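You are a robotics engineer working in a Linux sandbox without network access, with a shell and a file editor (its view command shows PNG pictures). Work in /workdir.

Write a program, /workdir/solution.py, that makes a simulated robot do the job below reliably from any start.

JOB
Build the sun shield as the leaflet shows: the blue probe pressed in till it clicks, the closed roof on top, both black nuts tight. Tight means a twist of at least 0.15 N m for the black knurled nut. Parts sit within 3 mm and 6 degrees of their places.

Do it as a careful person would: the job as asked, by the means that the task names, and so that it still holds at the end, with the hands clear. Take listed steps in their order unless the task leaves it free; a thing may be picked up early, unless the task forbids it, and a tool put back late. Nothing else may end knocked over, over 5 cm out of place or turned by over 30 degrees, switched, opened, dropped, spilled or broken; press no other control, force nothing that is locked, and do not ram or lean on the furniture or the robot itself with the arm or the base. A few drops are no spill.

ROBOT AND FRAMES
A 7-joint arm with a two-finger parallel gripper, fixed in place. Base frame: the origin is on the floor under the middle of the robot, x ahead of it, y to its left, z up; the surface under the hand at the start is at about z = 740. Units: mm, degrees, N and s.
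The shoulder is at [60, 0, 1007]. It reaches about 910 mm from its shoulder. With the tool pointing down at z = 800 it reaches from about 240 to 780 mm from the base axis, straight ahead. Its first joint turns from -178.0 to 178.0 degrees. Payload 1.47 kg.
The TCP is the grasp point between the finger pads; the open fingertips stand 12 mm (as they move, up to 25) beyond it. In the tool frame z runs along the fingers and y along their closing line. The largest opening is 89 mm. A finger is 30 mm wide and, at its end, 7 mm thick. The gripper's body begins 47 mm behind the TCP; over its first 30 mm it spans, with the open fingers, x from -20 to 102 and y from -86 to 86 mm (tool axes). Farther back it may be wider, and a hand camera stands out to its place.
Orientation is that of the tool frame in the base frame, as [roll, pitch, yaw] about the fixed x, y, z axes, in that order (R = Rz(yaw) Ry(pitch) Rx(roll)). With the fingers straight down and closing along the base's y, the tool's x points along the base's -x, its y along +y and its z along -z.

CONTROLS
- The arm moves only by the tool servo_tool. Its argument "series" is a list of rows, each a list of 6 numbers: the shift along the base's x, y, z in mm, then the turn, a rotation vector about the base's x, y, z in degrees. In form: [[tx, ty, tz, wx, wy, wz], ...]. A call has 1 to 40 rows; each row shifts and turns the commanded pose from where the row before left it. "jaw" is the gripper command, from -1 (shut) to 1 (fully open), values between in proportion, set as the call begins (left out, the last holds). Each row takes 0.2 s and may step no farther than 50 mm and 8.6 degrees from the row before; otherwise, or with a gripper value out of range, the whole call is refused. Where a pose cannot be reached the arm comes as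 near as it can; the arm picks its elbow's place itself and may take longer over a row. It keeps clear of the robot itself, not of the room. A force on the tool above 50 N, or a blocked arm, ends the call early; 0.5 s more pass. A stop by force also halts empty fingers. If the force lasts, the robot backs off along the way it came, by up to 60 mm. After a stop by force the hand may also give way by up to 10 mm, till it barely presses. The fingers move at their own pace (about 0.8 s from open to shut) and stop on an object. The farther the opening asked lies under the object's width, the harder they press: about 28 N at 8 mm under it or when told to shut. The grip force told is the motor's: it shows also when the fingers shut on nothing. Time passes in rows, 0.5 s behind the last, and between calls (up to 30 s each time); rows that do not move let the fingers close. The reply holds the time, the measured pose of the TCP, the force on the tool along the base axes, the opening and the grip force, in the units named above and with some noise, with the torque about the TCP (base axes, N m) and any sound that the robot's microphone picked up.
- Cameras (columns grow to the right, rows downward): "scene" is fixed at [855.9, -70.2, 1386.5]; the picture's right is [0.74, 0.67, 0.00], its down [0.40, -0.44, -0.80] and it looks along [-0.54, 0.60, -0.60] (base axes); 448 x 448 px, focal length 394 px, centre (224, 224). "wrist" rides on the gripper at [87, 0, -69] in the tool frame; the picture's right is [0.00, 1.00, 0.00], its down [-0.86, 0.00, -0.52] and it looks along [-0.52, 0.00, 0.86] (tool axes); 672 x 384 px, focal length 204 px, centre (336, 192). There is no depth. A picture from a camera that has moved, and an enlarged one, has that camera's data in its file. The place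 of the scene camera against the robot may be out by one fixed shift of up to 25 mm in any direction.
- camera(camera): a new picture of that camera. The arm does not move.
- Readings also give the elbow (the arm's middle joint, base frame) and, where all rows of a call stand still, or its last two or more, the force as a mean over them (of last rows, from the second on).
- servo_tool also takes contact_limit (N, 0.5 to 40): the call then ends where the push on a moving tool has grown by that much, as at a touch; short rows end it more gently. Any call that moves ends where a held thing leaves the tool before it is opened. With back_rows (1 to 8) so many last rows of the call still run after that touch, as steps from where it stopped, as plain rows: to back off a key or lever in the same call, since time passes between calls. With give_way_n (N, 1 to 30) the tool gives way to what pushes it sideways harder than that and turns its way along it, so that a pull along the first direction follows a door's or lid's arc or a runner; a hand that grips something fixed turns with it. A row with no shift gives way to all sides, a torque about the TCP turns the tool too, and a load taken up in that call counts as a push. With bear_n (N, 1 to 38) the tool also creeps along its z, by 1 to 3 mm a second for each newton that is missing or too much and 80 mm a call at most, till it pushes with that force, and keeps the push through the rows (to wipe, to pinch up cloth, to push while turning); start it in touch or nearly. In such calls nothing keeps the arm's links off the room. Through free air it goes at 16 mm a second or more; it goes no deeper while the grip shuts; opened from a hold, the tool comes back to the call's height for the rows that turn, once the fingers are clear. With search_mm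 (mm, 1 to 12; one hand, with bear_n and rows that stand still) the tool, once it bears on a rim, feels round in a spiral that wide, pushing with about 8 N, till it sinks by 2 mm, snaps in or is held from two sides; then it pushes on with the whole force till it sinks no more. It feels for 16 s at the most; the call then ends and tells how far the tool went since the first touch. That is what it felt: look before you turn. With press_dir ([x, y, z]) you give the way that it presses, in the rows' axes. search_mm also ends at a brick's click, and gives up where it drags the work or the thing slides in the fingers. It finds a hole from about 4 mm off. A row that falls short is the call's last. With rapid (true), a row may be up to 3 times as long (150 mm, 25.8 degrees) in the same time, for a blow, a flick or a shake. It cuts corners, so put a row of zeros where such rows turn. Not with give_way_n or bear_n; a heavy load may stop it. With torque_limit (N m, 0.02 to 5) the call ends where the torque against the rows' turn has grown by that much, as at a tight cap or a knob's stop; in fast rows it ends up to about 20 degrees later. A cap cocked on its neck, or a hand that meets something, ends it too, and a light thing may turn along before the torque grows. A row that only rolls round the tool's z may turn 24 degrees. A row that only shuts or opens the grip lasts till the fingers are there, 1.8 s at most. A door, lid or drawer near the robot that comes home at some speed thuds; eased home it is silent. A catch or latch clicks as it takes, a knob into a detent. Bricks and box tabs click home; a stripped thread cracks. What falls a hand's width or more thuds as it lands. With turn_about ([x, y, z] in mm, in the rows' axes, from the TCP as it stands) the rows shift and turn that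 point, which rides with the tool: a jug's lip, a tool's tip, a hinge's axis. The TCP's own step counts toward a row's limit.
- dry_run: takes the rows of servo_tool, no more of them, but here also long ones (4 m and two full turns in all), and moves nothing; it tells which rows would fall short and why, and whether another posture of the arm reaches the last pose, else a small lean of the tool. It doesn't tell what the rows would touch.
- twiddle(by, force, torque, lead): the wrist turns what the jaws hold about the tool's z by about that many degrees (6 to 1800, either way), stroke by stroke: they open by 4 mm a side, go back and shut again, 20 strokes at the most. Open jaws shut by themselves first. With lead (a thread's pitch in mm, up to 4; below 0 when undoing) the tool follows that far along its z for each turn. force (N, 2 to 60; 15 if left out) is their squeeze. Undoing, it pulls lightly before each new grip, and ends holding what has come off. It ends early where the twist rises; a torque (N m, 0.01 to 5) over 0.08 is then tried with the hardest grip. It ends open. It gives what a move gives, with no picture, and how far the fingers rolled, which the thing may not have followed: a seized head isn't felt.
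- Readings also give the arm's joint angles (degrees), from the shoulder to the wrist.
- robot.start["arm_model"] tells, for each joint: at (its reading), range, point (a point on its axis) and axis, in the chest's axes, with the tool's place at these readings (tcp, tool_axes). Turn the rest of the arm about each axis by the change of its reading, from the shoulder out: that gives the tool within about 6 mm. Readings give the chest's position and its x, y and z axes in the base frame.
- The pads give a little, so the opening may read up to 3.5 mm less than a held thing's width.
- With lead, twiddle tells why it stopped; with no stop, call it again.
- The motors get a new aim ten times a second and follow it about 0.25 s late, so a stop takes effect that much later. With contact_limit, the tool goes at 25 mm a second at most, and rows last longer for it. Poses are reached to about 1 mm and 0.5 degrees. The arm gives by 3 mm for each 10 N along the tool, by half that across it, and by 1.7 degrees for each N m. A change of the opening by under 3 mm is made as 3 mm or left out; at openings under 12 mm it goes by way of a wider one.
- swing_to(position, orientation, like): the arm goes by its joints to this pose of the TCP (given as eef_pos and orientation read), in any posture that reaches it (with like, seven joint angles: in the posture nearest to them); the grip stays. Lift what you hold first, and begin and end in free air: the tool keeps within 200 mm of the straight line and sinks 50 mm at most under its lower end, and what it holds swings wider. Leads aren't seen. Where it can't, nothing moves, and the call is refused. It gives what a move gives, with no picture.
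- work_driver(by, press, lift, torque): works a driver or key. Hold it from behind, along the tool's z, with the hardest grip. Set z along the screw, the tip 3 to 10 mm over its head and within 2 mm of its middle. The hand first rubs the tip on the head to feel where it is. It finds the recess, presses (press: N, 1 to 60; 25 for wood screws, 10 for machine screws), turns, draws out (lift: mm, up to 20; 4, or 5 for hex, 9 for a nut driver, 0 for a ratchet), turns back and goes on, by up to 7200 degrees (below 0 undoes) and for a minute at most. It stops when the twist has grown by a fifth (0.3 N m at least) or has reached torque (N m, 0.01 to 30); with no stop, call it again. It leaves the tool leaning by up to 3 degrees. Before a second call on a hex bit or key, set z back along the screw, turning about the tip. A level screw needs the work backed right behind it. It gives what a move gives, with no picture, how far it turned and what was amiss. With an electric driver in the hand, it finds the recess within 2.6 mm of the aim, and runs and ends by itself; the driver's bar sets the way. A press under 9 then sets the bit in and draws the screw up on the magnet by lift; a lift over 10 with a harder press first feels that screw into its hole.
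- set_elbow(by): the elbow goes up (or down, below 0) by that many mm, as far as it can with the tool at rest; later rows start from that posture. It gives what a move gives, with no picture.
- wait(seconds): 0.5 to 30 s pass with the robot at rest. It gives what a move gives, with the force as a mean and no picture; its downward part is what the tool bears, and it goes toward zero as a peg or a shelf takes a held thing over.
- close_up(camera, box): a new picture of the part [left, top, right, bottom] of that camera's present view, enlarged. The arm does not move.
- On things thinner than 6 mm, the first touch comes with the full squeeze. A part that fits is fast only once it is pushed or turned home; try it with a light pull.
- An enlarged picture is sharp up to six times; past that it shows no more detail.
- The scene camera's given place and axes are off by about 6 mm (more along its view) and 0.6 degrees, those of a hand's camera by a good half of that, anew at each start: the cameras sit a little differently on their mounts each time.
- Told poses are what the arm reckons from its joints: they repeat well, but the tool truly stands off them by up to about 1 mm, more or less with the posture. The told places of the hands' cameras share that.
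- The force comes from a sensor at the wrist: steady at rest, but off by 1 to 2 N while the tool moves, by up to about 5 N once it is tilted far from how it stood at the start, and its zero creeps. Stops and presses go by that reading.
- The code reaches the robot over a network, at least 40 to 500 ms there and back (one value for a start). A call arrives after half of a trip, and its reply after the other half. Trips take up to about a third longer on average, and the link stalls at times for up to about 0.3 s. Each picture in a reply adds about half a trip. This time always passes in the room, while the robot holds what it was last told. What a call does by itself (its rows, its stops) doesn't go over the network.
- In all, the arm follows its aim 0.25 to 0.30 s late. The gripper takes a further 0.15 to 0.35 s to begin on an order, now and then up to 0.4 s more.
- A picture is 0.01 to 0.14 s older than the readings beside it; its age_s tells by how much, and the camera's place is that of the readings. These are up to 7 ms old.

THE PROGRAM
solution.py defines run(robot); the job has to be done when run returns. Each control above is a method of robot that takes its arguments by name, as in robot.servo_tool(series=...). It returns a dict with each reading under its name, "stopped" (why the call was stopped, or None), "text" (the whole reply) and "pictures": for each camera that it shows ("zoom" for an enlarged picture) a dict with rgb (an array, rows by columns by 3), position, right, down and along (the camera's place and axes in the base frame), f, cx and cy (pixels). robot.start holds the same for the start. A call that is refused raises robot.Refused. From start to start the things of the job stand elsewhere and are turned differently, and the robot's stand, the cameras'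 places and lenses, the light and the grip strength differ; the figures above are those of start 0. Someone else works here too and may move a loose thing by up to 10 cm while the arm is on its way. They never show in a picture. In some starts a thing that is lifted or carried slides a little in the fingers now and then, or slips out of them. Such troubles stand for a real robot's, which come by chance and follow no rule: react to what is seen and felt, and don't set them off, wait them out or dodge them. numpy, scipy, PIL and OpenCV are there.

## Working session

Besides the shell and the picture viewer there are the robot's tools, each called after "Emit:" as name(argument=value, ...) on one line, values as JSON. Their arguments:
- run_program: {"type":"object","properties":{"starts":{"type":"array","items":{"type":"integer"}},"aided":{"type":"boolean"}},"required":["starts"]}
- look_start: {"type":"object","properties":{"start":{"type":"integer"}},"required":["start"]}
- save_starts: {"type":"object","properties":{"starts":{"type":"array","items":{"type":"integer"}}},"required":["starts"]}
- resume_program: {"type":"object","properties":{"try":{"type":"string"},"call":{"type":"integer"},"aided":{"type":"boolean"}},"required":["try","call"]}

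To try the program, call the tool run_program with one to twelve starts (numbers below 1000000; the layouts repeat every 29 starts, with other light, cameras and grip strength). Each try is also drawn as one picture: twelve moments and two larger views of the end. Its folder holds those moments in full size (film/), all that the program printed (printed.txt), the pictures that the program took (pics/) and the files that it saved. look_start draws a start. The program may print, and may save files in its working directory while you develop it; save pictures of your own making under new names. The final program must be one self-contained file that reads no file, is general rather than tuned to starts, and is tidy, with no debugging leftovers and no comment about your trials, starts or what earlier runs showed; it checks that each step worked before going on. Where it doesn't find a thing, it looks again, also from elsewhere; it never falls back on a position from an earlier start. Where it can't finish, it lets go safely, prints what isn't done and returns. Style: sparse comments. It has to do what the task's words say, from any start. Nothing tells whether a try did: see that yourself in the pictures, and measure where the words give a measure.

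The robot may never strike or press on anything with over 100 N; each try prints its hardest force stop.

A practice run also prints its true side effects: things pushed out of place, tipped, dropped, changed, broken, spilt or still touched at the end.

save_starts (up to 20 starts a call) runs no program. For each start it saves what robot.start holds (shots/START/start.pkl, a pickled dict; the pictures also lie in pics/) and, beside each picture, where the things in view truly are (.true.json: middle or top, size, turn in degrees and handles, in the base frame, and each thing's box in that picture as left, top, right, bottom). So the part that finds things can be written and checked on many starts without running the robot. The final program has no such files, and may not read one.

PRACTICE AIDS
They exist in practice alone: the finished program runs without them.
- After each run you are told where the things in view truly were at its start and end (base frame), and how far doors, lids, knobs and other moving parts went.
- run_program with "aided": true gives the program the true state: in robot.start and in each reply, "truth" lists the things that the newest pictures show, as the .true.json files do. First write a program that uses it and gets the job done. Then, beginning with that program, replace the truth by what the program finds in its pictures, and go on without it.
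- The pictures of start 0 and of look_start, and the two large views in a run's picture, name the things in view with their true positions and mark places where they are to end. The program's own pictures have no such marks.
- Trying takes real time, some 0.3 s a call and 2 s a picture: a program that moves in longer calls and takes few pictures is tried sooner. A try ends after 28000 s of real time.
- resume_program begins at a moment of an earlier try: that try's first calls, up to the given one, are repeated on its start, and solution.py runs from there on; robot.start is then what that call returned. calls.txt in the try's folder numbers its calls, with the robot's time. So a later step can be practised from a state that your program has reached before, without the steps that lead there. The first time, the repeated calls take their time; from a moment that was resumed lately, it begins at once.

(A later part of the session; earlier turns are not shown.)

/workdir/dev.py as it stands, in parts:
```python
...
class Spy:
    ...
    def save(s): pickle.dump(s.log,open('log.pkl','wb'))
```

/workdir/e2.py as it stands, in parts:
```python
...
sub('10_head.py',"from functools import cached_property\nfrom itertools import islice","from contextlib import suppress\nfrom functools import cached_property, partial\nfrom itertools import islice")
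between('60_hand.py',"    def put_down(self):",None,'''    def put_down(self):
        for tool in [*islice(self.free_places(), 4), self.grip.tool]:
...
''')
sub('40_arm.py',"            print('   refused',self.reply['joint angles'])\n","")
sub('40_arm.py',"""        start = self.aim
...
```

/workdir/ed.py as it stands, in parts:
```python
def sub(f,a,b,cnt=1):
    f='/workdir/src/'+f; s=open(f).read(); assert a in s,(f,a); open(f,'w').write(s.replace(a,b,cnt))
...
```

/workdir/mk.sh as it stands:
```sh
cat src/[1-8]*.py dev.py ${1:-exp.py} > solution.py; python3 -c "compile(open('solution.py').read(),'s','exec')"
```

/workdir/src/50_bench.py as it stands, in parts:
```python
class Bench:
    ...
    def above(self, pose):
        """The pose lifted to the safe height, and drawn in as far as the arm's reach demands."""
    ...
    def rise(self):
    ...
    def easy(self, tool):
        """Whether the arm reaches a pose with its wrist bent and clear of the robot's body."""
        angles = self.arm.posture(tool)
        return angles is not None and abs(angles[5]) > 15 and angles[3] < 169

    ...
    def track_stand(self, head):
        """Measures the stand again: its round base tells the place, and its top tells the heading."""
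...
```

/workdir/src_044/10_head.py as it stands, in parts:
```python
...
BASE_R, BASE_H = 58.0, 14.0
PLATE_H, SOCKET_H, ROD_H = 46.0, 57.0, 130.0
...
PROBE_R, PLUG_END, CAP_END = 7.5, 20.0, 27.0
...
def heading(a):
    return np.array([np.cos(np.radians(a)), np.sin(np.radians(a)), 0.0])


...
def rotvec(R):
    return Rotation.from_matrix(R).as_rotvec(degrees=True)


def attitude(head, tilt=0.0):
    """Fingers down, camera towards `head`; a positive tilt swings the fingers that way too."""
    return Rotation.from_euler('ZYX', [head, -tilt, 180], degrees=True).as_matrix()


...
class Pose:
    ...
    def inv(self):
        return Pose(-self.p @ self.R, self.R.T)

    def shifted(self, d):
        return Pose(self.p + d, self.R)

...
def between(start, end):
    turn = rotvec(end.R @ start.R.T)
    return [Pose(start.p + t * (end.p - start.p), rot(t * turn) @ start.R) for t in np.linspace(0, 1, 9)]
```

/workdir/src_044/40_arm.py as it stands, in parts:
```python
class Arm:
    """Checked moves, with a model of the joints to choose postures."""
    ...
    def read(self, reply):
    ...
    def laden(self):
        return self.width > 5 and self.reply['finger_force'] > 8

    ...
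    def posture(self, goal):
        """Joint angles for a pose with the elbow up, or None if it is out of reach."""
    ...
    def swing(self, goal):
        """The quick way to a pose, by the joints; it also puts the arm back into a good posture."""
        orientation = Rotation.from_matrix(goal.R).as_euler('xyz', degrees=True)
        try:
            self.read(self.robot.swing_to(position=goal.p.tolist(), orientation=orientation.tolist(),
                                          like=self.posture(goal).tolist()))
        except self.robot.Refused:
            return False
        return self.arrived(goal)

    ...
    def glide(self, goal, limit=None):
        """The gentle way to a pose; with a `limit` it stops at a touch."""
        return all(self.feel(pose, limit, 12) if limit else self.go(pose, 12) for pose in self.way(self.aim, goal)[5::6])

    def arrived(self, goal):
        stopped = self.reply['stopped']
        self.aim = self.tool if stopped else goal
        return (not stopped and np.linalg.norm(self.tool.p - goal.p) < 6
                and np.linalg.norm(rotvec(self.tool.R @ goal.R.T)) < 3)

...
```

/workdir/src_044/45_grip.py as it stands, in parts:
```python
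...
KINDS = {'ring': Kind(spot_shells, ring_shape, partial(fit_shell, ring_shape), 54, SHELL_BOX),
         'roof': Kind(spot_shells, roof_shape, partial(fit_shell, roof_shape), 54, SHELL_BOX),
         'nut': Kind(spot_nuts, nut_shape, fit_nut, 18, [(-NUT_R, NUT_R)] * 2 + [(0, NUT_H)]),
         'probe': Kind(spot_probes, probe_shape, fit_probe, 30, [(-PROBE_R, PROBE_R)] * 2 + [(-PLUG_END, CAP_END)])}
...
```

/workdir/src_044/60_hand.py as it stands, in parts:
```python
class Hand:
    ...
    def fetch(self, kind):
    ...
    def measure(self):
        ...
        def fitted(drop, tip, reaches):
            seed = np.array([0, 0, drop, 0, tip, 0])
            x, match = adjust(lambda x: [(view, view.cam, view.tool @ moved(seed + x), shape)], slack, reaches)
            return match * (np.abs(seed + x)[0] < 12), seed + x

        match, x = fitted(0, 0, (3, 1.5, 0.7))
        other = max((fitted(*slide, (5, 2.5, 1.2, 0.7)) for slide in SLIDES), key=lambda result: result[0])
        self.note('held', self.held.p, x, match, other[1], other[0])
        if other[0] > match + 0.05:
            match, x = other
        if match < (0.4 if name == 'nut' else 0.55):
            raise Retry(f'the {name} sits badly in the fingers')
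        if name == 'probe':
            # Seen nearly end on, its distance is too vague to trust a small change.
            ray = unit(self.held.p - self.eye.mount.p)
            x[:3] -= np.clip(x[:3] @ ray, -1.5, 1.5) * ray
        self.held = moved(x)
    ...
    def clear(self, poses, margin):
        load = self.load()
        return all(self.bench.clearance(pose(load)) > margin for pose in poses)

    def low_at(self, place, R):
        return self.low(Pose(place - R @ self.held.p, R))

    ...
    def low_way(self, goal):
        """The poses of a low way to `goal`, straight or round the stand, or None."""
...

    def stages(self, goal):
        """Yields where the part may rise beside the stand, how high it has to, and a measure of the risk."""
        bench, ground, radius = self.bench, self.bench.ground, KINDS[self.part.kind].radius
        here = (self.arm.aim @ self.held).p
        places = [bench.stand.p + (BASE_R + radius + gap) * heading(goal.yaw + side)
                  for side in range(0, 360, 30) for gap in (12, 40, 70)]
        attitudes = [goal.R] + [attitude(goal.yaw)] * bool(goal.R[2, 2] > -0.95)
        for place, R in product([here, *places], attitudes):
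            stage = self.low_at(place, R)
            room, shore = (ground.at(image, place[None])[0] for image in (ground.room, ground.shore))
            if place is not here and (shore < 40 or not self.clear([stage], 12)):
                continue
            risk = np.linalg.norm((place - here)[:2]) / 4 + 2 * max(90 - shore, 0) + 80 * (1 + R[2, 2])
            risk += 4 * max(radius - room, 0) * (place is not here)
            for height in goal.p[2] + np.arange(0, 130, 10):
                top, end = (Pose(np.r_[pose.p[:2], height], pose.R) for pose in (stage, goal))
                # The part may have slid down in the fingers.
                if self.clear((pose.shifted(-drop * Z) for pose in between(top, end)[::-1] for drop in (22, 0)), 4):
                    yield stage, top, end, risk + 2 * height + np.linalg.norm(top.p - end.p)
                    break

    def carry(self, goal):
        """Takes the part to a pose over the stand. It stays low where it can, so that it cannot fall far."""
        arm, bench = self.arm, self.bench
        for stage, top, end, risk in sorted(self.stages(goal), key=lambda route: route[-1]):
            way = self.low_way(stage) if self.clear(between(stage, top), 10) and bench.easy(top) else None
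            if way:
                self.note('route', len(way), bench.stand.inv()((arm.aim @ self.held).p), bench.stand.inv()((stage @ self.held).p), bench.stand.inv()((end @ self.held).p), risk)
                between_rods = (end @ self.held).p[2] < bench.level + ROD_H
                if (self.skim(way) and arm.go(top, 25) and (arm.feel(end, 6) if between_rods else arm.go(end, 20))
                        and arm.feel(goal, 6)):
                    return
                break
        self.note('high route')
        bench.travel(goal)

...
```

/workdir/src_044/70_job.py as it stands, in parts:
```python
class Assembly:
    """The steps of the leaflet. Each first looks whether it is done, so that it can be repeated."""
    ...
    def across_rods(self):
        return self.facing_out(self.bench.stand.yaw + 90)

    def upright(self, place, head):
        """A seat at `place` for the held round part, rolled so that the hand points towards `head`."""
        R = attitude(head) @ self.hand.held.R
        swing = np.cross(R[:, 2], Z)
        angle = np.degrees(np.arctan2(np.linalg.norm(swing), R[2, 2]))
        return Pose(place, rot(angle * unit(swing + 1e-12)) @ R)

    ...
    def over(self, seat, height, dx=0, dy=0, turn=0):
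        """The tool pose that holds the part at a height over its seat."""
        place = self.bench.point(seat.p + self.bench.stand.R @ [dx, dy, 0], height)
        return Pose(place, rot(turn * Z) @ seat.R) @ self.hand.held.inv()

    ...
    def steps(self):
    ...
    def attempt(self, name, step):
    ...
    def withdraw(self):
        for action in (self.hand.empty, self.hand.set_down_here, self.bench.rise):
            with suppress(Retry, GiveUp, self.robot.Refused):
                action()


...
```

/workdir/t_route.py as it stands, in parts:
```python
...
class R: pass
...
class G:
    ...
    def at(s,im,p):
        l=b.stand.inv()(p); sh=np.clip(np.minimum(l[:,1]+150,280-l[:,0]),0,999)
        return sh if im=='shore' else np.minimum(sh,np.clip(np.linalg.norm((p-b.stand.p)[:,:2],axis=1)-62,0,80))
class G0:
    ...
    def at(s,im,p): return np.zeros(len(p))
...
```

```bash
cd /workdir; python3 - <<'E'
from ed import *
sub('60_hand.py','if other[0] > match + 0.05:','if other[0] > match + 0.1:')
E
cat > exp_high.py <<'E'
import sys
def run(robot):
    spy=Spy(robot); job=Assembly(spy); spy.job=job
    feel,swing=Arm.feel,Arm.swing
    def feel2(self,goal,limit,step=5):
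        ok=feel(self,goal,limit,step); f=sys._getframe(1)
        if f.f_code.co_name=='carry' and goal is f.f_locals['goal']:
            print('at goal',ok,np.round(self.reply['joint angles'])); return False
        return ok
    def swing2(self,goal):
        before=np.round(self.reply['joint angles']); ok=swing(self,goal)
        if not ok or self.laden(): print('swing',ok,before,np.round(self.reply['joint angles']))
        return ok
    Arm.feel,Arm.swing=feel2,swing2
    try:
        for s in job.steps()[:2]: job.attempt(*s)
        print('OK',job.arm.clicks)
    except GiveUp as e: print('GAVE UP',e)
    finally:
        Arm.feel,Arm.swing=feel,swing; job.withdraw(); spy.save()
E
sh mk.sh exp_high.py
```

```text
(no output)
```

Emit:
run_program(starts=[358,357,354,350,355,387], aided=true)

```text
start 358: the program ran to its end; ended at 237 s after 144 calls; force stops 0; side effects: none; picture: runs/046_start358/film.png
truly, at the start (base frame, mm): white louvre ring middle [203.0, 457.0, 749.0], turned 141.0 degrees; white louvre ring middle [244.0, 309.0, 749.0], turned 92.0 degrees; white louvre ring middle [340.0, 551.0, 749.0], turned -131.0 degrees; white shield roof middle [449.0, 480.0, 749.0], turned 126.0 degrees; blue air probe middle [447.0, 260.0, 747.0], turned 140.0 degrees; black knurled nut middle [509.0, 318.0, 747.0], turned -101.0 degrees; black knurled nut middle [460.0, 338.0, 747.0], turned 143.0 degrees; shield stand middle [348.0, 387.0, 805.0], turned -45.0 degrees; wooden probe holder middle [362.0, 225.0, 747.0], turned -45.0 degrees; shield leaflet middle [616.0, 665.0, 873.0], turned -45.0 degrees
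truly, at the end (base frame, mm): white louvre ring middle [203.0, 457.0, 749.0], turned 141.0 degrees; white louvre ring middle [244.0, 309.0, 749.0], turned 92.0 degrees; white louvre ring middle [340.0, 551.0, 749.0], turned -131.0 degrees; white shield roof middle [449.0, 480.0, 749.0], turned 126.0 degrees; blue air probe middle [348.0, 387.0, 811.0], turned 150.0 degrees; black knurled nut middle [509.0, 318.0, 747.0], turned -101.0 degrees; black knurled nut middle [460.0, 338.0, 747.0], turned 143.0 degrees; shield stand middle [348.0, 387.0, 805.0], turned -45.0 degrees; wooden probe holder middle [362.0, 225.0, 747.0], turned -45.0 degrees; shield leaflet middle [616.0, 665.0, 873.0], turned -45.0 degrees; scrap tray middle [258.0, 718.0, 754.0], turned -45.0 degrees
at goal False [ 155.   40.  -88.  150.  175.   27. -131.]
swing False [ 176.   30. -109.  145.  127.    5.  -94.] [ 176.   30. -109.  145.  127.    5.  -94.]
swing False [ 176.   30. -109.  145.  127.    5.  -94.] [ 176.   30. -109.  145.  127.    5.  -94.]
Trouble with the probe: the arm was stopped on its way.
swing False [ 175.   31. -109.  146.  126.    6.  -92.] [ 175.   31. -109.  146.  126.    6.  -92.]
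swing False [ 175.   31. -109.  146.  126.    6.  -92.] [ 175.   31. -109.  146.  126.    6.  -92.]
Trouble with the probe: the arm was stopped on its way.
swing True [ 175.   31. -109.  146.  126.    6.  -92.] [  43.   -9.   -0.  137.  -36.   40. -102.]
OK 1

start 357: the program ran to its end; ended at 176 s after 103 calls; force stops 0; side effects: none; picture: runs/046_start357/film.png
truly, at the start (base frame, mm): white louvre ring middle [193.0, 586.0, 749.0], turned 62.0 degrees; white louvre ring middle [348.0, 640.0, 749.0], turned 42.0 degrees; white louvre ring middle [529.0, 475.0, 749.0], turned 29.0 degrees; white shield roof middle [308.0, 373.0, 749.0], turned 84.0 degrees; blue air probe middle [463.0, 573.0, 747.0], turned 3.0 degrees; black knurled nut middle [444.0, 306.0, 747.0], turned -36.0 degrees; black knurled nut middle [489.0, 393.0, 747.0], turned -43.0 degrees
truly, at the end (base frame, mm): white louvre ring middle [193.0, 586.0, 749.0], turned 62.0 degrees; white louvre ring middle [348.0, 640.0, 749.0], turned 42.0 degrees; white louvre ring middle [529.0, 475.0, 749.0], turned 29.0 degrees; white shield roof middle [308.0, 373.0, 749.0], turned 84.0 degrees; blue air probe middle [383.0, 493.0, 811.0], turned -90.0 degrees; black knurled nut middle [444.0, 306.0, 747.0], turned -36.0 degrees; black knurled nut middle [489.0, 393.0, 747.0], turned -43.0 degrees; shield stand middle [383.0, 494.0, 805.0], turned -45.0 degrees; wooden probe holder middle [397.0, 331.0, 747.0], turned -45.0 degrees; shield leaflet middle [634.0, 755.0, 873.0], turned -44.0 degrees; scrap tray middle [293.0, 824.0, 754.0], turned -45.0 degrees
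at goal True [  75.   18.  -14.  130. -156.   30.  170.]
swing False [  72.   -2.  -17.  128. -129.   12.  134.] [  72.   -2.  -17.  128. -129.   12.  134.]
swing False [ 76.  19. -22.  89.   8.  74.  -5.] [ 76.  19. -22.  89.   8.  74.  -5.]
OK 1

start 354: the program ran to its end; ended at 120 s after 79 calls; force stops 0; side effects: none; picture: runs/046_start354/film.png
truly, at the start (base frame, mm): white louvre ring middle [395.0, 248.0, 749.0], turned 111.0 degrees; white louvre ring middle [578.0, 457.0, 749.0], turned 139.0 degrees; white louvre ring middle [380.0, 446.0, 749.0], turned -94.0 degrees; white shield roof middle [691.0, 314.0, 749.0], turned 10.0 degrees; blue air probe middle [509.0, 73.0, 747.0], turned -1.0 degrees; black knurled nut middle [342.0, 356.0, 747.0], turned -28.0 degrees; black knurled nut middle [556.0, 222.0, 747.0], turned -61.0 degrees; shield stand middle [489.0, 317.0, 805.0], turned -45.0 degrees; wooden probe holder middle [503.0, 154.0, 747.0], turned -45.0 degrees; scrap tray middle [400.0, 647.0, 754.0], turned -45.0 degrees
truly, at the end (base frame, mm): white louvre ring middle [395.0, 248.0, 749.0], turned 111.0 degrees; white louvre ring middle [578.0, 457.0, 749.0], turned 139.0 degrees; white louvre ring middle [380.0, 446.0, 749.0], turned -94.0 degrees; white shield roof middle [691.0, 314.0, 749.0], turned 10.0 degrees; blue air probe middle [489.0, 316.0, 811.0], turned -134.0 degrees; black knurled nut middle [342.0, 356.0, 747.0], turned -28.0 degrees; black knurled nut middle [556.0, 222.0, 747.0], turned -61.0 degrees; shield stand middle [489.0, 317.0, 805.0], turned -45.0 degrees; wooden probe holder middle [503.0, 154.0, 747.0], turned -45.0 degrees; shield leaflet middle [736.0,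 573.0, 873.0], turned -44.0 degrees; scrap tray middle [400.0, 647.0, 754.0], turned -45.0 degrees
at goal True [  23.    9.   10.  142.  162.   34. -172.]
swing False [  28.  -12.   11.  138.  138.   11. -139.] [  28.  -12.   11.  138.  138.   11. -139.]
swing False [ 12.   8.  26. 103.  -4.  70.   3.] [ 12.   8.  26. 103.  -4.  70.   3.]
OK 1

start 350: the program ran to its end; ended at 120 s after 75 calls; force stops 0; side effects: none; picture: runs/046_start350/film.png
truly, at the start (base frame, mm): white louvre ring middle [140.0, 420.0, 749.0], turned 149.0 degrees; white louvre ring middle [180.0, 601.0, 749.0], turned 70.0 degrees; white louvre ring middle [450.0, 487.0, 749.0], turned 133.0 degrees; white shield roof middle [214.0, 306.0, 749.0], turned 105.0 degrees; blue air probe middle [458.0, 304.0, 747.0], turned 105.0 degrees; black knurled nut middle [224.0, 503.0, 747.0], turned -131.0 degrees; black knurled nut middle [397.0, 223.0, 747.0], turned -155.0 degrees; wooden probe holder middle [327.0, 260.0, 747.0], turned -45.0 degrees; shield stand middle [313.0, 423.0, 805.0], turned -45.0 degrees
truly, at the end (base frame, mm): white louvre ring middle [140.0, 420.0, 749.0], turned 149.0 degrees; white louvre ring middle [180.0, 601.0, 749.0], turned 70.0 degrees; white louvre ring middle [450.0, 487.0, 749.0], turned 133.0 degrees; white shield roof middle [214.0, 306.0, 749.0], turned 105.0 degrees; blue air probe middle [312.0, 422.0, 811.0], turned -146.0 degrees; black knurled nut middle [224.0, 503.0, 747.0], turned -131.0 degrees; black knurled nut middle [397.0, 223.0, 747.0], turned -155.0 degrees; shield stand middle [313.0, 423.0, 805.0], turned -45.0 degrees; wooden probe holder middle [327.0, 260.0, 747.0], turned -45.0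 degrees; shield leaflet middle [550.0, 691.0, 873.0], turned -46.0 degrees; scrap tray middle [223.0, 753.0, 754.0], turned -45.0 degrees
at goal True [-46. -54. 117. 160.   4. -55.  55.]
OK 1

start 355: the program ran to its end; ended at 195 s after 104 calls; force stops 0; side effects: none; picture: runs/046_start355/film.png
truly, at the start (base frame, mm): white louvre ring middle [489.0, 508.0, 749.0], turned 155.0 degrees; white louvre ring middle [192.0, 425.0, 749.0], turned 26.0 degrees; white louvre ring middle [274.0, 515.0, 749.0], turned -50.0 degrees; white shield roof middle [501.0, 363.0, 749.0], turned -40.0 degrees; blue air probe middle [608.0, 403.0, 747.0], turned 8.0 degrees; black knurled nut middle [347.0, 620.0, 747.0], turned 53.0 degrees; black knurled nut middle [524.0, 430.0, 747.0], turned 40.0 degrees; shield stand middle [383.0, 423.0, 805.0], turned -45.0 degrees
truly, at the end (base frame, mm): white louvre ring middle [489.0, 508.0, 749.0], turned 155.0 degrees; white louvre ring middle [192.0, 425.0, 749.0], turned 26.0 degrees; white louvre ring middle [274.0, 515.0, 749.0], turned -50.0 degrees; white shield roof middle [501.0, 363.0, 749.0], turned -40.0 degrees; blue air probe middle [383.0, 423.0, 811.0], turned -123.0 degrees; black knurled nut middle [347.0, 620.0, 747.0], turned 53.0 degrees; black knurled nut middle [524.0, 430.0, 747.0], turned 40.0 degrees; shield stand middle [383.0, 423.0, 805.0], turned -45.0 degrees; wooden probe holder middle [397.0, 260.0, 747.0], turned -45.0 degrees; shield leaflet middle [648.0, 701.0, 873.0], turned -42.0 degrees; scrap tray middle [293.0, 753.0, 754.0], turned -45.0 degrees
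at goal True [  61.    9.   -5.  143. -164.   34.  172.]
swing False [  58.  -12.   -8.  137. -142.    9.  143.] [  58.  -12.   -8.  137. -142.    9.  143.]
swing False [ 92.   8. -42. 104.   6.  70.  -4.] [ 92.   8. -42. 104.   6.  70.  -4.]
OK 1

start 387: the program ran to its end; ended at 335 s after 209 calls; force stops 0; side effects: none; picture: runs/046_start387/film.png
truly, at the start (base frame, mm): white louvre ring middle [203.0, 457.0, 749.0], turned 141.0 degrees; white louvre ring middle [244.0, 309.0, 749.0], turned 92.0 degrees; white louvre ring middle [340.0, 551.0, 749.0], turned -131.0 degrees; white shield roof middle [449.0, 480.0, 749.0], turned 126.0 degrees; blue air probe middle [447.0, 260.0, 747.0], turned 140.0 degrees; black knurled nut middle [509.0, 318.0, 747.0], turned -101.0 degrees; black knurled nut middle [460.0, 338.0, 747.0], turned 143.0 degrees; wooden probe holder middle [362.0, 225.0, 747.0], turned -45.0 degrees; shield stand middle [348.0, 387.0, 805.0], turned -45.0 degrees
truly, at the end (base frame, mm): white louvre ring middle [203.0, 457.0, 749.0], turned 141.0 degrees; white louvre ring middle [244.0, 309.0, 749.0], turned 92.0 degrees; white louvre ring middle [340.0, 551.0, 749.0], turned -131.0 degrees; white shield roof middle [450.0, 481.0, 749.0], turned 126.0 degrees; blue air probe middle [385.0, 452.0, 747.0], turned -161.0 degrees; black knurled nut middle [509.0, 318.0, 747.0], turned -101.0 degrees; black knurled nut middle [460.0, 338.0, 747.0], turned 143.0 degrees; shield stand middle [348.0, 387.0, 805.0], turned -45.0 degrees; wooden probe holder middle [362.0, 225.0, 747.0], turned -45.0 degrees; scrap tray middle [258.0, 718.0, 754.0], turned -45.0 degrees; shield leaflet middle [616.0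, 665.0, 873.0], turned -45.0 degrees
at goal False [ 157.   38.  -91.  150.  175.   25. -133.]
swing False [ 176.   30. -109.  145.  129.    5.  -96.] [ 176.   30. -109.  145.  129.    5.  -96.]
swing False [ 175.   31. -108.  146.  124.    6.  -91.] [ 175.   31. -108.  146.  124.    6.  -91.]
Trouble with the probe: the arm was stopped on its way.
swing False [ 175.   31. -109.  146.  124.    6.  -91.] [ 175.   31. -109.  146.  124.    6.  -91.]
swing False [ 175.   31. -109.  146.  124.    6.  -91.] [ 175.   31. -109.  146.  124.    6.  -91.]
Trouble with the probe: the arm was stopped on its way.
swing True [ 175.   31. -109.  146.  124.    6.  -91.] [ 47. -12.   0. 139. -36.  42. -98.]
at goal False [ 158.   38.  -91.  150.  175.   24. -133.]
swing False [ 175.   30. -109.  145.  131.    5.  -98.] [ 175.   30. -109.  145.  131.    5.  -98.]
swing False [ 176.   31. -109.  145.  124.    5.  -91.] [ 176.   31. -109.  145.  124.    5.  -91.]
Trouble with the probe: the arm was stopped on its way.
swing False [ 175.   31. -108.  146.  122.    5.  -88.] [ 175.   31. -108.  146.  122.    5.  -88.]
swing True [ 175.   31. -108.  146.  122.    5.  -88.] [  45.  -11.   -1.  139.  -36.   41. -100.]
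at goal False [ 158.   38.  -91.  150.  175.   25. -134.]
swing False [ 176.   30. -109.  146.  120.    5.  -86.] [ 176.   30. -109.  146.  120.    5.  -86.]
swing False [ 176.   30. -109.  146.  120.    5.  -86.] [ 176.   30. -109.  146.  120.    5.  -86.]
Trouble with the probe: the arm was stopped on its way.
swing False [ 176.   30. -109.  146.  120.    5.  -86.] [ 176.   30. -109.  146.  120.    5.  -86.]
swing False [ 176.   30. -109.  146.  120.    5.  -86.] [ 176.   30. -109.  146.  120.    5.  -86.]
Trouble with the probe: the arm was stopped on its way.
swing False [ 176.   30. -109.  146.  120.    5.  -86.] [ 176.   30. -109.  146.  120.    5.  -86.]
swing False [118.  33. -53. 102. 157. -51. -69.] [118.  33. -53. 102. 157. -51. -69.]
Trouble with the probe: the arm was stopped on its way.
swing False [117. -12. -42. 154.  65. -32. -47.] [117. -12. -42. 154.  65. -32. -47.]
swing False [105.  26. -32. 103. 143. -56. -56.] [105.  26. -32. 103. 143. -56. -56.]
Trouble with the probe: the arm was stopped on its way.
swing False [119. -12. -44. 154.  65. -32. -48.] [119. -12. -44. 154.  65. -32. -48.]
swing False [106.  27. -34. 103. 144. -55. -58.] [106.  27. -34. 103. 144. -55. -58.]
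Trouble with the probe: the arm was stopped on its way.
GAVE UP too many attempts failed
```

```bash
cd /workdir; cat > exp_dry.py <<'E'
import sys
def run(robot):
    spy=Spy(robot); job=Assembly(spy); spy.job=job; arm,bench,hand=job.arm,job.bench,job.hand
    try:
        job.attempt(*job.steps()[0]); bench.track_stand(job.across_rods()); hand.fetch('probe')
        head, mouth = job.across_rods(), SOCKET_H + PLUG_END
        goal=job.over(job.upright(bench.stand.p, head), mouth + 12); n=0
        for stage, top, end, risk in sorted(hand.stages(goal), key=lambda route: route[-1]):
            way = hand.low_way(stage) if hand.clear(between(stage, top), 10) and bench.easy(top) else None
            if not way: continue
            poses=[arm.aim]
            for w in way: poses+=arm.way(poses[-1],w)[5::6]
            poses+=[top,end,goal,goal.shifted(-25*Z)]
            rows=[np.r_[b.p-a.p,rotvec(b.R@a.R.T)].tolist() for a,b in zip(poses,poses[1:])]
            r=robot.dry_run(series=rows)
            print(len(rows),bench.stand.inv()((stage@hand.held).p).round(),round(stage.R[2,2],2),round(risk),r['text'][:330],list(r) if n==0 else ''); n+=1
            if n>9: break
        bench.rise()
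        top=bench.above(goal); arm.glide(Pose(top.p,attitude(head)))
        for t in (62,40,20):
            g=Pose(top.p,attitude(head,t))
            try:
                r=robot.swing_to(position=g.p.tolist(),orientation=Rotation.from_matrix(g.R).as_euler('xyz',degrees=True).tolist(),like=arm.posture(g).tolist()); print(t,r['joint angles'],r['t'],arm.reply['t']); arm.read(r); arm.aim=g; break
            except robot.Refused as e: print(t,arm.posture(g).round(),e)
        g=Pose(top.p,attitude(head,62)); print(arm.swing(g),arm.reply['joint angles'])
    except GiveUp as e: print('GAVE UP',e)
    finally:
        job.withdraw(); spy.save()
E
sh mk.sh exp_dry.py
```

```text
(no output)
```

Emit:
run_program(starts=[358], aided=true)

```text
start 358: the program ran to its end; ended at 128 s after 83 calls; force stops 0; side effects: none; picture: runs/047_start358/film.png
truly, at the start (base frame, mm): white louvre ring middle [203.0, 457.0, 749.0], turned 141.0 degrees; white louvre ring middle [244.0, 309.0, 749.0], turned 92.0 degrees; white louvre ring middle [340.0, 551.0, 749.0], turned -131.0 degrees; white shield roof middle [449.0, 480.0, 749.0], turned 126.0 degrees; blue air probe middle [447.0, 260.0, 747.0], turned 140.0 degrees; black knurled nut middle [509.0, 318.0, 747.0], turned -101.0 degrees; black knurled nut middle [460.0, 338.0, 747.0], turned 143.0 degrees; shield stand middle [348.0, 387.0, 805.0], turned -45.0 degrees; wooden probe holder middle [362.0, 225.0, 747.0], turned -45.0 degrees; shield leaflet middle [616.0, 665.0, 873.0], turned -45.0 degrees
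truly, at the end (base frame, mm): white louvre ring middle [203.0, 457.0, 749.0], turned 141.0 degrees; white louvre ring middle [244.0, 309.0, 749.0], turned 92.0 degrees; white louvre ring middle [340.0, 551.0, 749.0], turned -131.0 degrees; white shield roof middle [449.0, 480.0, 749.0], turned 126.0 degrees; blue air probe middle [418.0, 277.0, 747.0], turned -100.0 degrees; black knurled nut middle [509.0, 318.0, 747.0], turned -101.0 degrees; black knurled nut middle [460.0, 338.0, 747.0], turned 143.0 degrees; wooden probe holder middle [362.0, 225.0, 747.0], turned -45.0 degrees; shield stand middle [348.0, 387.0, 805.0], turned -45.0 degrees; shield leaflet middle [616.0, 665.0, 873.0], turned -45.0 degrees
7 [100.   0.  48.] -0.47 2017 every row is in reach ['stopped', 'text', 'every row is in reach', 'truth', 'pictures']
7 [128.   0.  48.] -0.47 2040 every row is in reach 
7 [-87. -50.  44.] -1.0 2043 every row is in reach 
7 [-64. 111.  44.] -1.0 2067 every row is in reach 
7 [   0. -128.   44.] -1.0 2077 every row is in reach 
7 [-87.  50.  44.] -1.0 2079 every row is in reach 
7 [-128.   -0.   44.] -1.0 2115 every row is in reach 
7 [-111.  -64.   44.] -1.0 2124 every row is in reach 
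7 [158.   0.  48.] -0.47 2131 every row is in reach 
7 [111.  64.  48.] -0.47 2136 every row is in reach 
62 [ 71. -14.   0. 162.  42. -35. -24.] it found no way there; nothing moved
40 [51.3, -23.8, 1.9, 152.1, -20.9, 12.8, 26.9] 105.7 103.6
True [67.7, -14.0, 2.7, 162.3, 40.6, -34.6, -22.1]
```

```bash
cd /workdir; python3 - <<'E'
from ed import *
between('40_arm.py','    def reach(self, goal):','    def arrived(self, goal):','''    def reach(self, goal):
        """Goes to a pose through free air, gently if a part is held. A steep slant is taken on last."""
        first, second = (self.glide, self.swing) if self.laden() else (self.swing, self.glide)
        halfway = between(Pose(goal.p, attitude(goal.yaw)), goal)[4]
        if goal.R[2, 2] > -0.6 and self.posture(halfway) is not None:
            return self.reach(halfway) and (self.swing(goal) or self.glide(goal))
        if first(goal) or second(goal):
            return True
        upright = Pose(self.aim.p, attitude(self.side(self.aim.p)))
        return (self.swing(upright) or self.glide(upright)) and (first(goal) or second(goal))

''')
sub('40_arm.py','''        orientation = Rotation.from_matrix(goal.R).as_euler('xyz', degrees=True)
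        try:
            self.read(self.robot.swing_to(position=goal.p.tolist(), orientation=orientation.tolist(),
                                          like=self.posture(goal).tolist()))
''','''        orientation, angles = Rotation.from_matrix(goal.R).as_euler('xyz', degrees=True), self.posture(goal)
        if angles is None:
            return False
        try:
            self.read(self.robot.swing_to(position=goal.p.tolist(), orientation=orientation.tolist(), like=angles.tolist()))
''')
between('60_hand.py','''    def stages(self, goal):''','''    def carry(self, goal):''','''    def stages(self, goal):
        """Yields where the part may rise beside the stand, how high it has to, and a measure of the risk.

        The hand is upright there: slanting it only on the last stretch keeps the wrist's joints off their ends.
        """
        bench, ground, radius = self.bench, self.bench.ground, KINDS[self.part.kind].radius
        here = (self.arm.aim @ self.held).p
        places = [bench.stand.p + (BASE_R + radius + gap) * heading(goal.yaw + side)
                  for side in range(0, 360, 30) for gap in (12, 40, 70)]
        for place in [here, *places]:
            stage = self.low_at(place, attitude(goal.yaw))
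            room, shore = (ground.at(image, place[None])[0] for image in (ground.room, ground.shore))
            if place is not here and (shore < 40 or not self.clear([stage], 12)):
                continue
            risk = np.linalg.norm((place - here)[:2]) / 4 + 2 * max(90 - shore, 0)
            risk += 4 * max(radius - room, 0) * (place is not here)
            for height in goal.p[2] + np.arange(0, 130, 10):
                top, end = (Pose(np.r_[pose.p[:2], height], pose.R) for pose in (stage, goal))
                # The part may have slid down in the fingers.
                if self.clear((pose.shifted(-drop * Z) for pose in between(top, end)[::-1] for drop in (22, 0)), 4):
                    yield stage, top, end, risk + 2 * height + np.linalg.norm(top.p - end.p)
                    break

''')
E
python3 t_route.py probe 16 2>&1 | cut -c1-120 | tail -32; python3 t_route.py nut 10 | tail -1;  python3 t_route.py ring 10 | tail -1
```

```text
(454, 494) [ 99. -41.] -31 0 (1, array([ 87., -50.,  44.]), np.float64(-1.0), 169) 0.4s
(454, 494) [211. -82.] 1 0 (1, array([ 87., -50.,  44.]), np.float64(-1.0), 169) 0.4s
(454, 494) [-138.  -42.] 10 0 (2, array([-87., -50.,  44.]), np.float64(-1.0), 169) 0.6s
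(454, 494) [-132.  177.] -136 0 (2, array([-87., -50.,  44.]), np.float64(-1.0), 169) 1.3s
(313, 423) [112. -30.] -77 0 (1, array([ 87., -50.,  44.]), np.float64(-1.0), 169) 0.4s
(313, 423) [136.   1.] 21 0 (1, array([ 87., -50.,  44.]), np.float64(-1.0), 169) 0.4s
(313, 423) [-24. 147.] 162 0 (1, array([ -0., 100.,  44.]), np.float64(-1.0), 149) 0.4s
(313, 423) [   3. -119.] -26 0 (2, array([ 87., -50.,  44.]), np.float64(-1.0), 169) 0.5s
(313, 423) [ 14. 226.] -98 0 (1, array([ -0., 100.,  44.]), np.float64(-1.0), 149) 0.4s
(313, 423) [171. 134.] -15 0 (1, array([ -0., 100.,  44.]), np.float64(-1.0), 149) 0.5s
(489, 317) [102.  72.] -40 0 (1, array([ -0., 100.,  44.]), np.float64(-1.0), 149) 0.5s
(489, 317) [-167. -130.] 84 0 (1, array([-87., -50.,  44.]), np.float64(-1.0), 169) 0.4s
(489, 317) [200.  63.] 96 0 (1, array([ 87., -50.,  44.]), np.float64(-1.0), 169) 0.4s
(489, 317) [ 61. -90.] 6 0 (2, array([ 87., -50.,  44.]), np.float64(-1.0), 169) 0.4s
(489, 317) [111. -24.] 24 0 (2, array([ 87., -50.,  44.]), np.float64(-1.0), 169) 0.4s
(489, 317) [-230.    8.] -161 0 (1, array([-87., -50.,  44.]), np.float64(-1.0), 169) 0.4s
(489, 317) [180. -30.] 52 0 (1, array([ 87., -50.,  44.]), np.float64(-1.0), 169) 0.4s
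(383, 423) [154.  34.] 16 0 (2, array([ 87., -50.,  44.]), np.float64(-1.0), 169) 0.5s
(383, 423) [-205.  -53.] -61 0 (2, array([-87., -50.,  44.]), np.float64(-1.0), 169) 0.7s
(383, 423) [-106.    7.] 28 0 (2, array([-87., -50.,  44.]), np.float64(-1.0), 169) 0.5s
(383, 423) [-113.   -4.] 155 0 (2, array([-87., -50.,  44.]), np.float64(-1.0), 169) 0.5s
(383, 423) [135. 100.] -81 0 (1, array([ -0., 100.,  44.]), np.float64(-1.0), 149) 0.5s
(383, 423) [-115.   89.] -49 0 (1, array([ -0., 100.,  44.]), np.float64(-1.0), 149) 0.5s
(383, 423) [218.  72.] -91 0 (1, array([ 87., -50.,  44.]), np.float64(-1.0), 169) 0.4s
(383, 423) [-76. 163.] -171 0 (1, array([ -0., 100.,  44.]), np.float64(-1.0), 149) 0.5s
Counter({169: 18, 149: 7})
Counter({159: 33, None: 2})
Counter({159: 25})
```

```bash
cd /workdir && ls && cat mk.sh && wc -l src/* && cat exp_high.py
```

```text
arm.py
dev.py
devlib.py
e1.py
e2.py
e3.py
ed.py
exp.py
exp_drag.py
exp_drop.py
exp_drop2.py
exp_drop3.py
exp_dry.py
exp_enter.py
exp_flip.py
exp_flip2.py
exp_flip3.py
exp_high.py
exp_press.py
exp_rec.py
exp_stand.py
exp_swing.py
exp_tq.py
g.py
ident.py
kin.py
lib0.py
lib1.py
mk.sh
mont.py
o.py
ov.py
part_hist.py
pics
runs
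shots
show.py
solution.py
src
src_020
src_021
src_027
src_032
src_034
src_038
src_041
src_044
stand_hist.py
start0
t_cmp.py
t_cover.py
t_cover2.py
t_cover3.py
t_free.py
t_free2.py
t_h.py
t_hand.py
t_held.py
t_heldstat.py
t_ident.py
t_ik.py
t_meas.py
t_nuts.py
t_nuts2.py
t_post.py
t_prof.py
t_reach.py
t_reg.py
t_rel.py
t_route.py
t_side.py
t_spot.py
t_stand.py
t_stand2.py
t_stand3.py
t_sw.py
t_up.py
t_up2.py
t_why.py
t_why2.py
vis.py
x.pkl
cat src/[1-8]*.py dev.py ${1:-exp.py} > solution.py; python3 -c "compile(open('solution.py').read(),'s','exec')"
  111 src/10_head.py
  194 src/20_view.py
  239 src/30_fit.py
  216 src/40_arm.py
   95 src/45_grip.py
  244 src/50_bench.py
  286 src/60_hand.py
  278 src/70_job.py
 1663 total
import sys
def run(robot):
    spy=Spy(robot); job=Assembly(spy); spy.job=job
    feel,swing=Arm.feel,Arm.swing
    def feel2(self,goal,limit,step=5):
        ok=feel(self,goal,limit,step); f=sys._getframe(1)
        if f.f_code.co_name=='carry' and goal is f.f_locals['goal']:
            print('at goal',ok,np.round(self.reply['joint angles'])); return False
        return ok
    def swing2(self,goal):
        before=np.round(self.reply['joint angles']); ok=swing(self,goal)
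        if not ok or self.laden(): print('swing',ok,before,np.round(self.reply['joint angles']))
        return ok
    Arm.feel,Arm.swing=feel2,swing2
    try:
        for s in job.steps()[:2]: job.attempt(*s)
        print('OK',job.arm.clicks)
    except GiveUp as e: print('GAVE UP',e)
    finally:
        Arm.feel,Arm.swing=feel,swing; job.withdraw(); spy.save()
```

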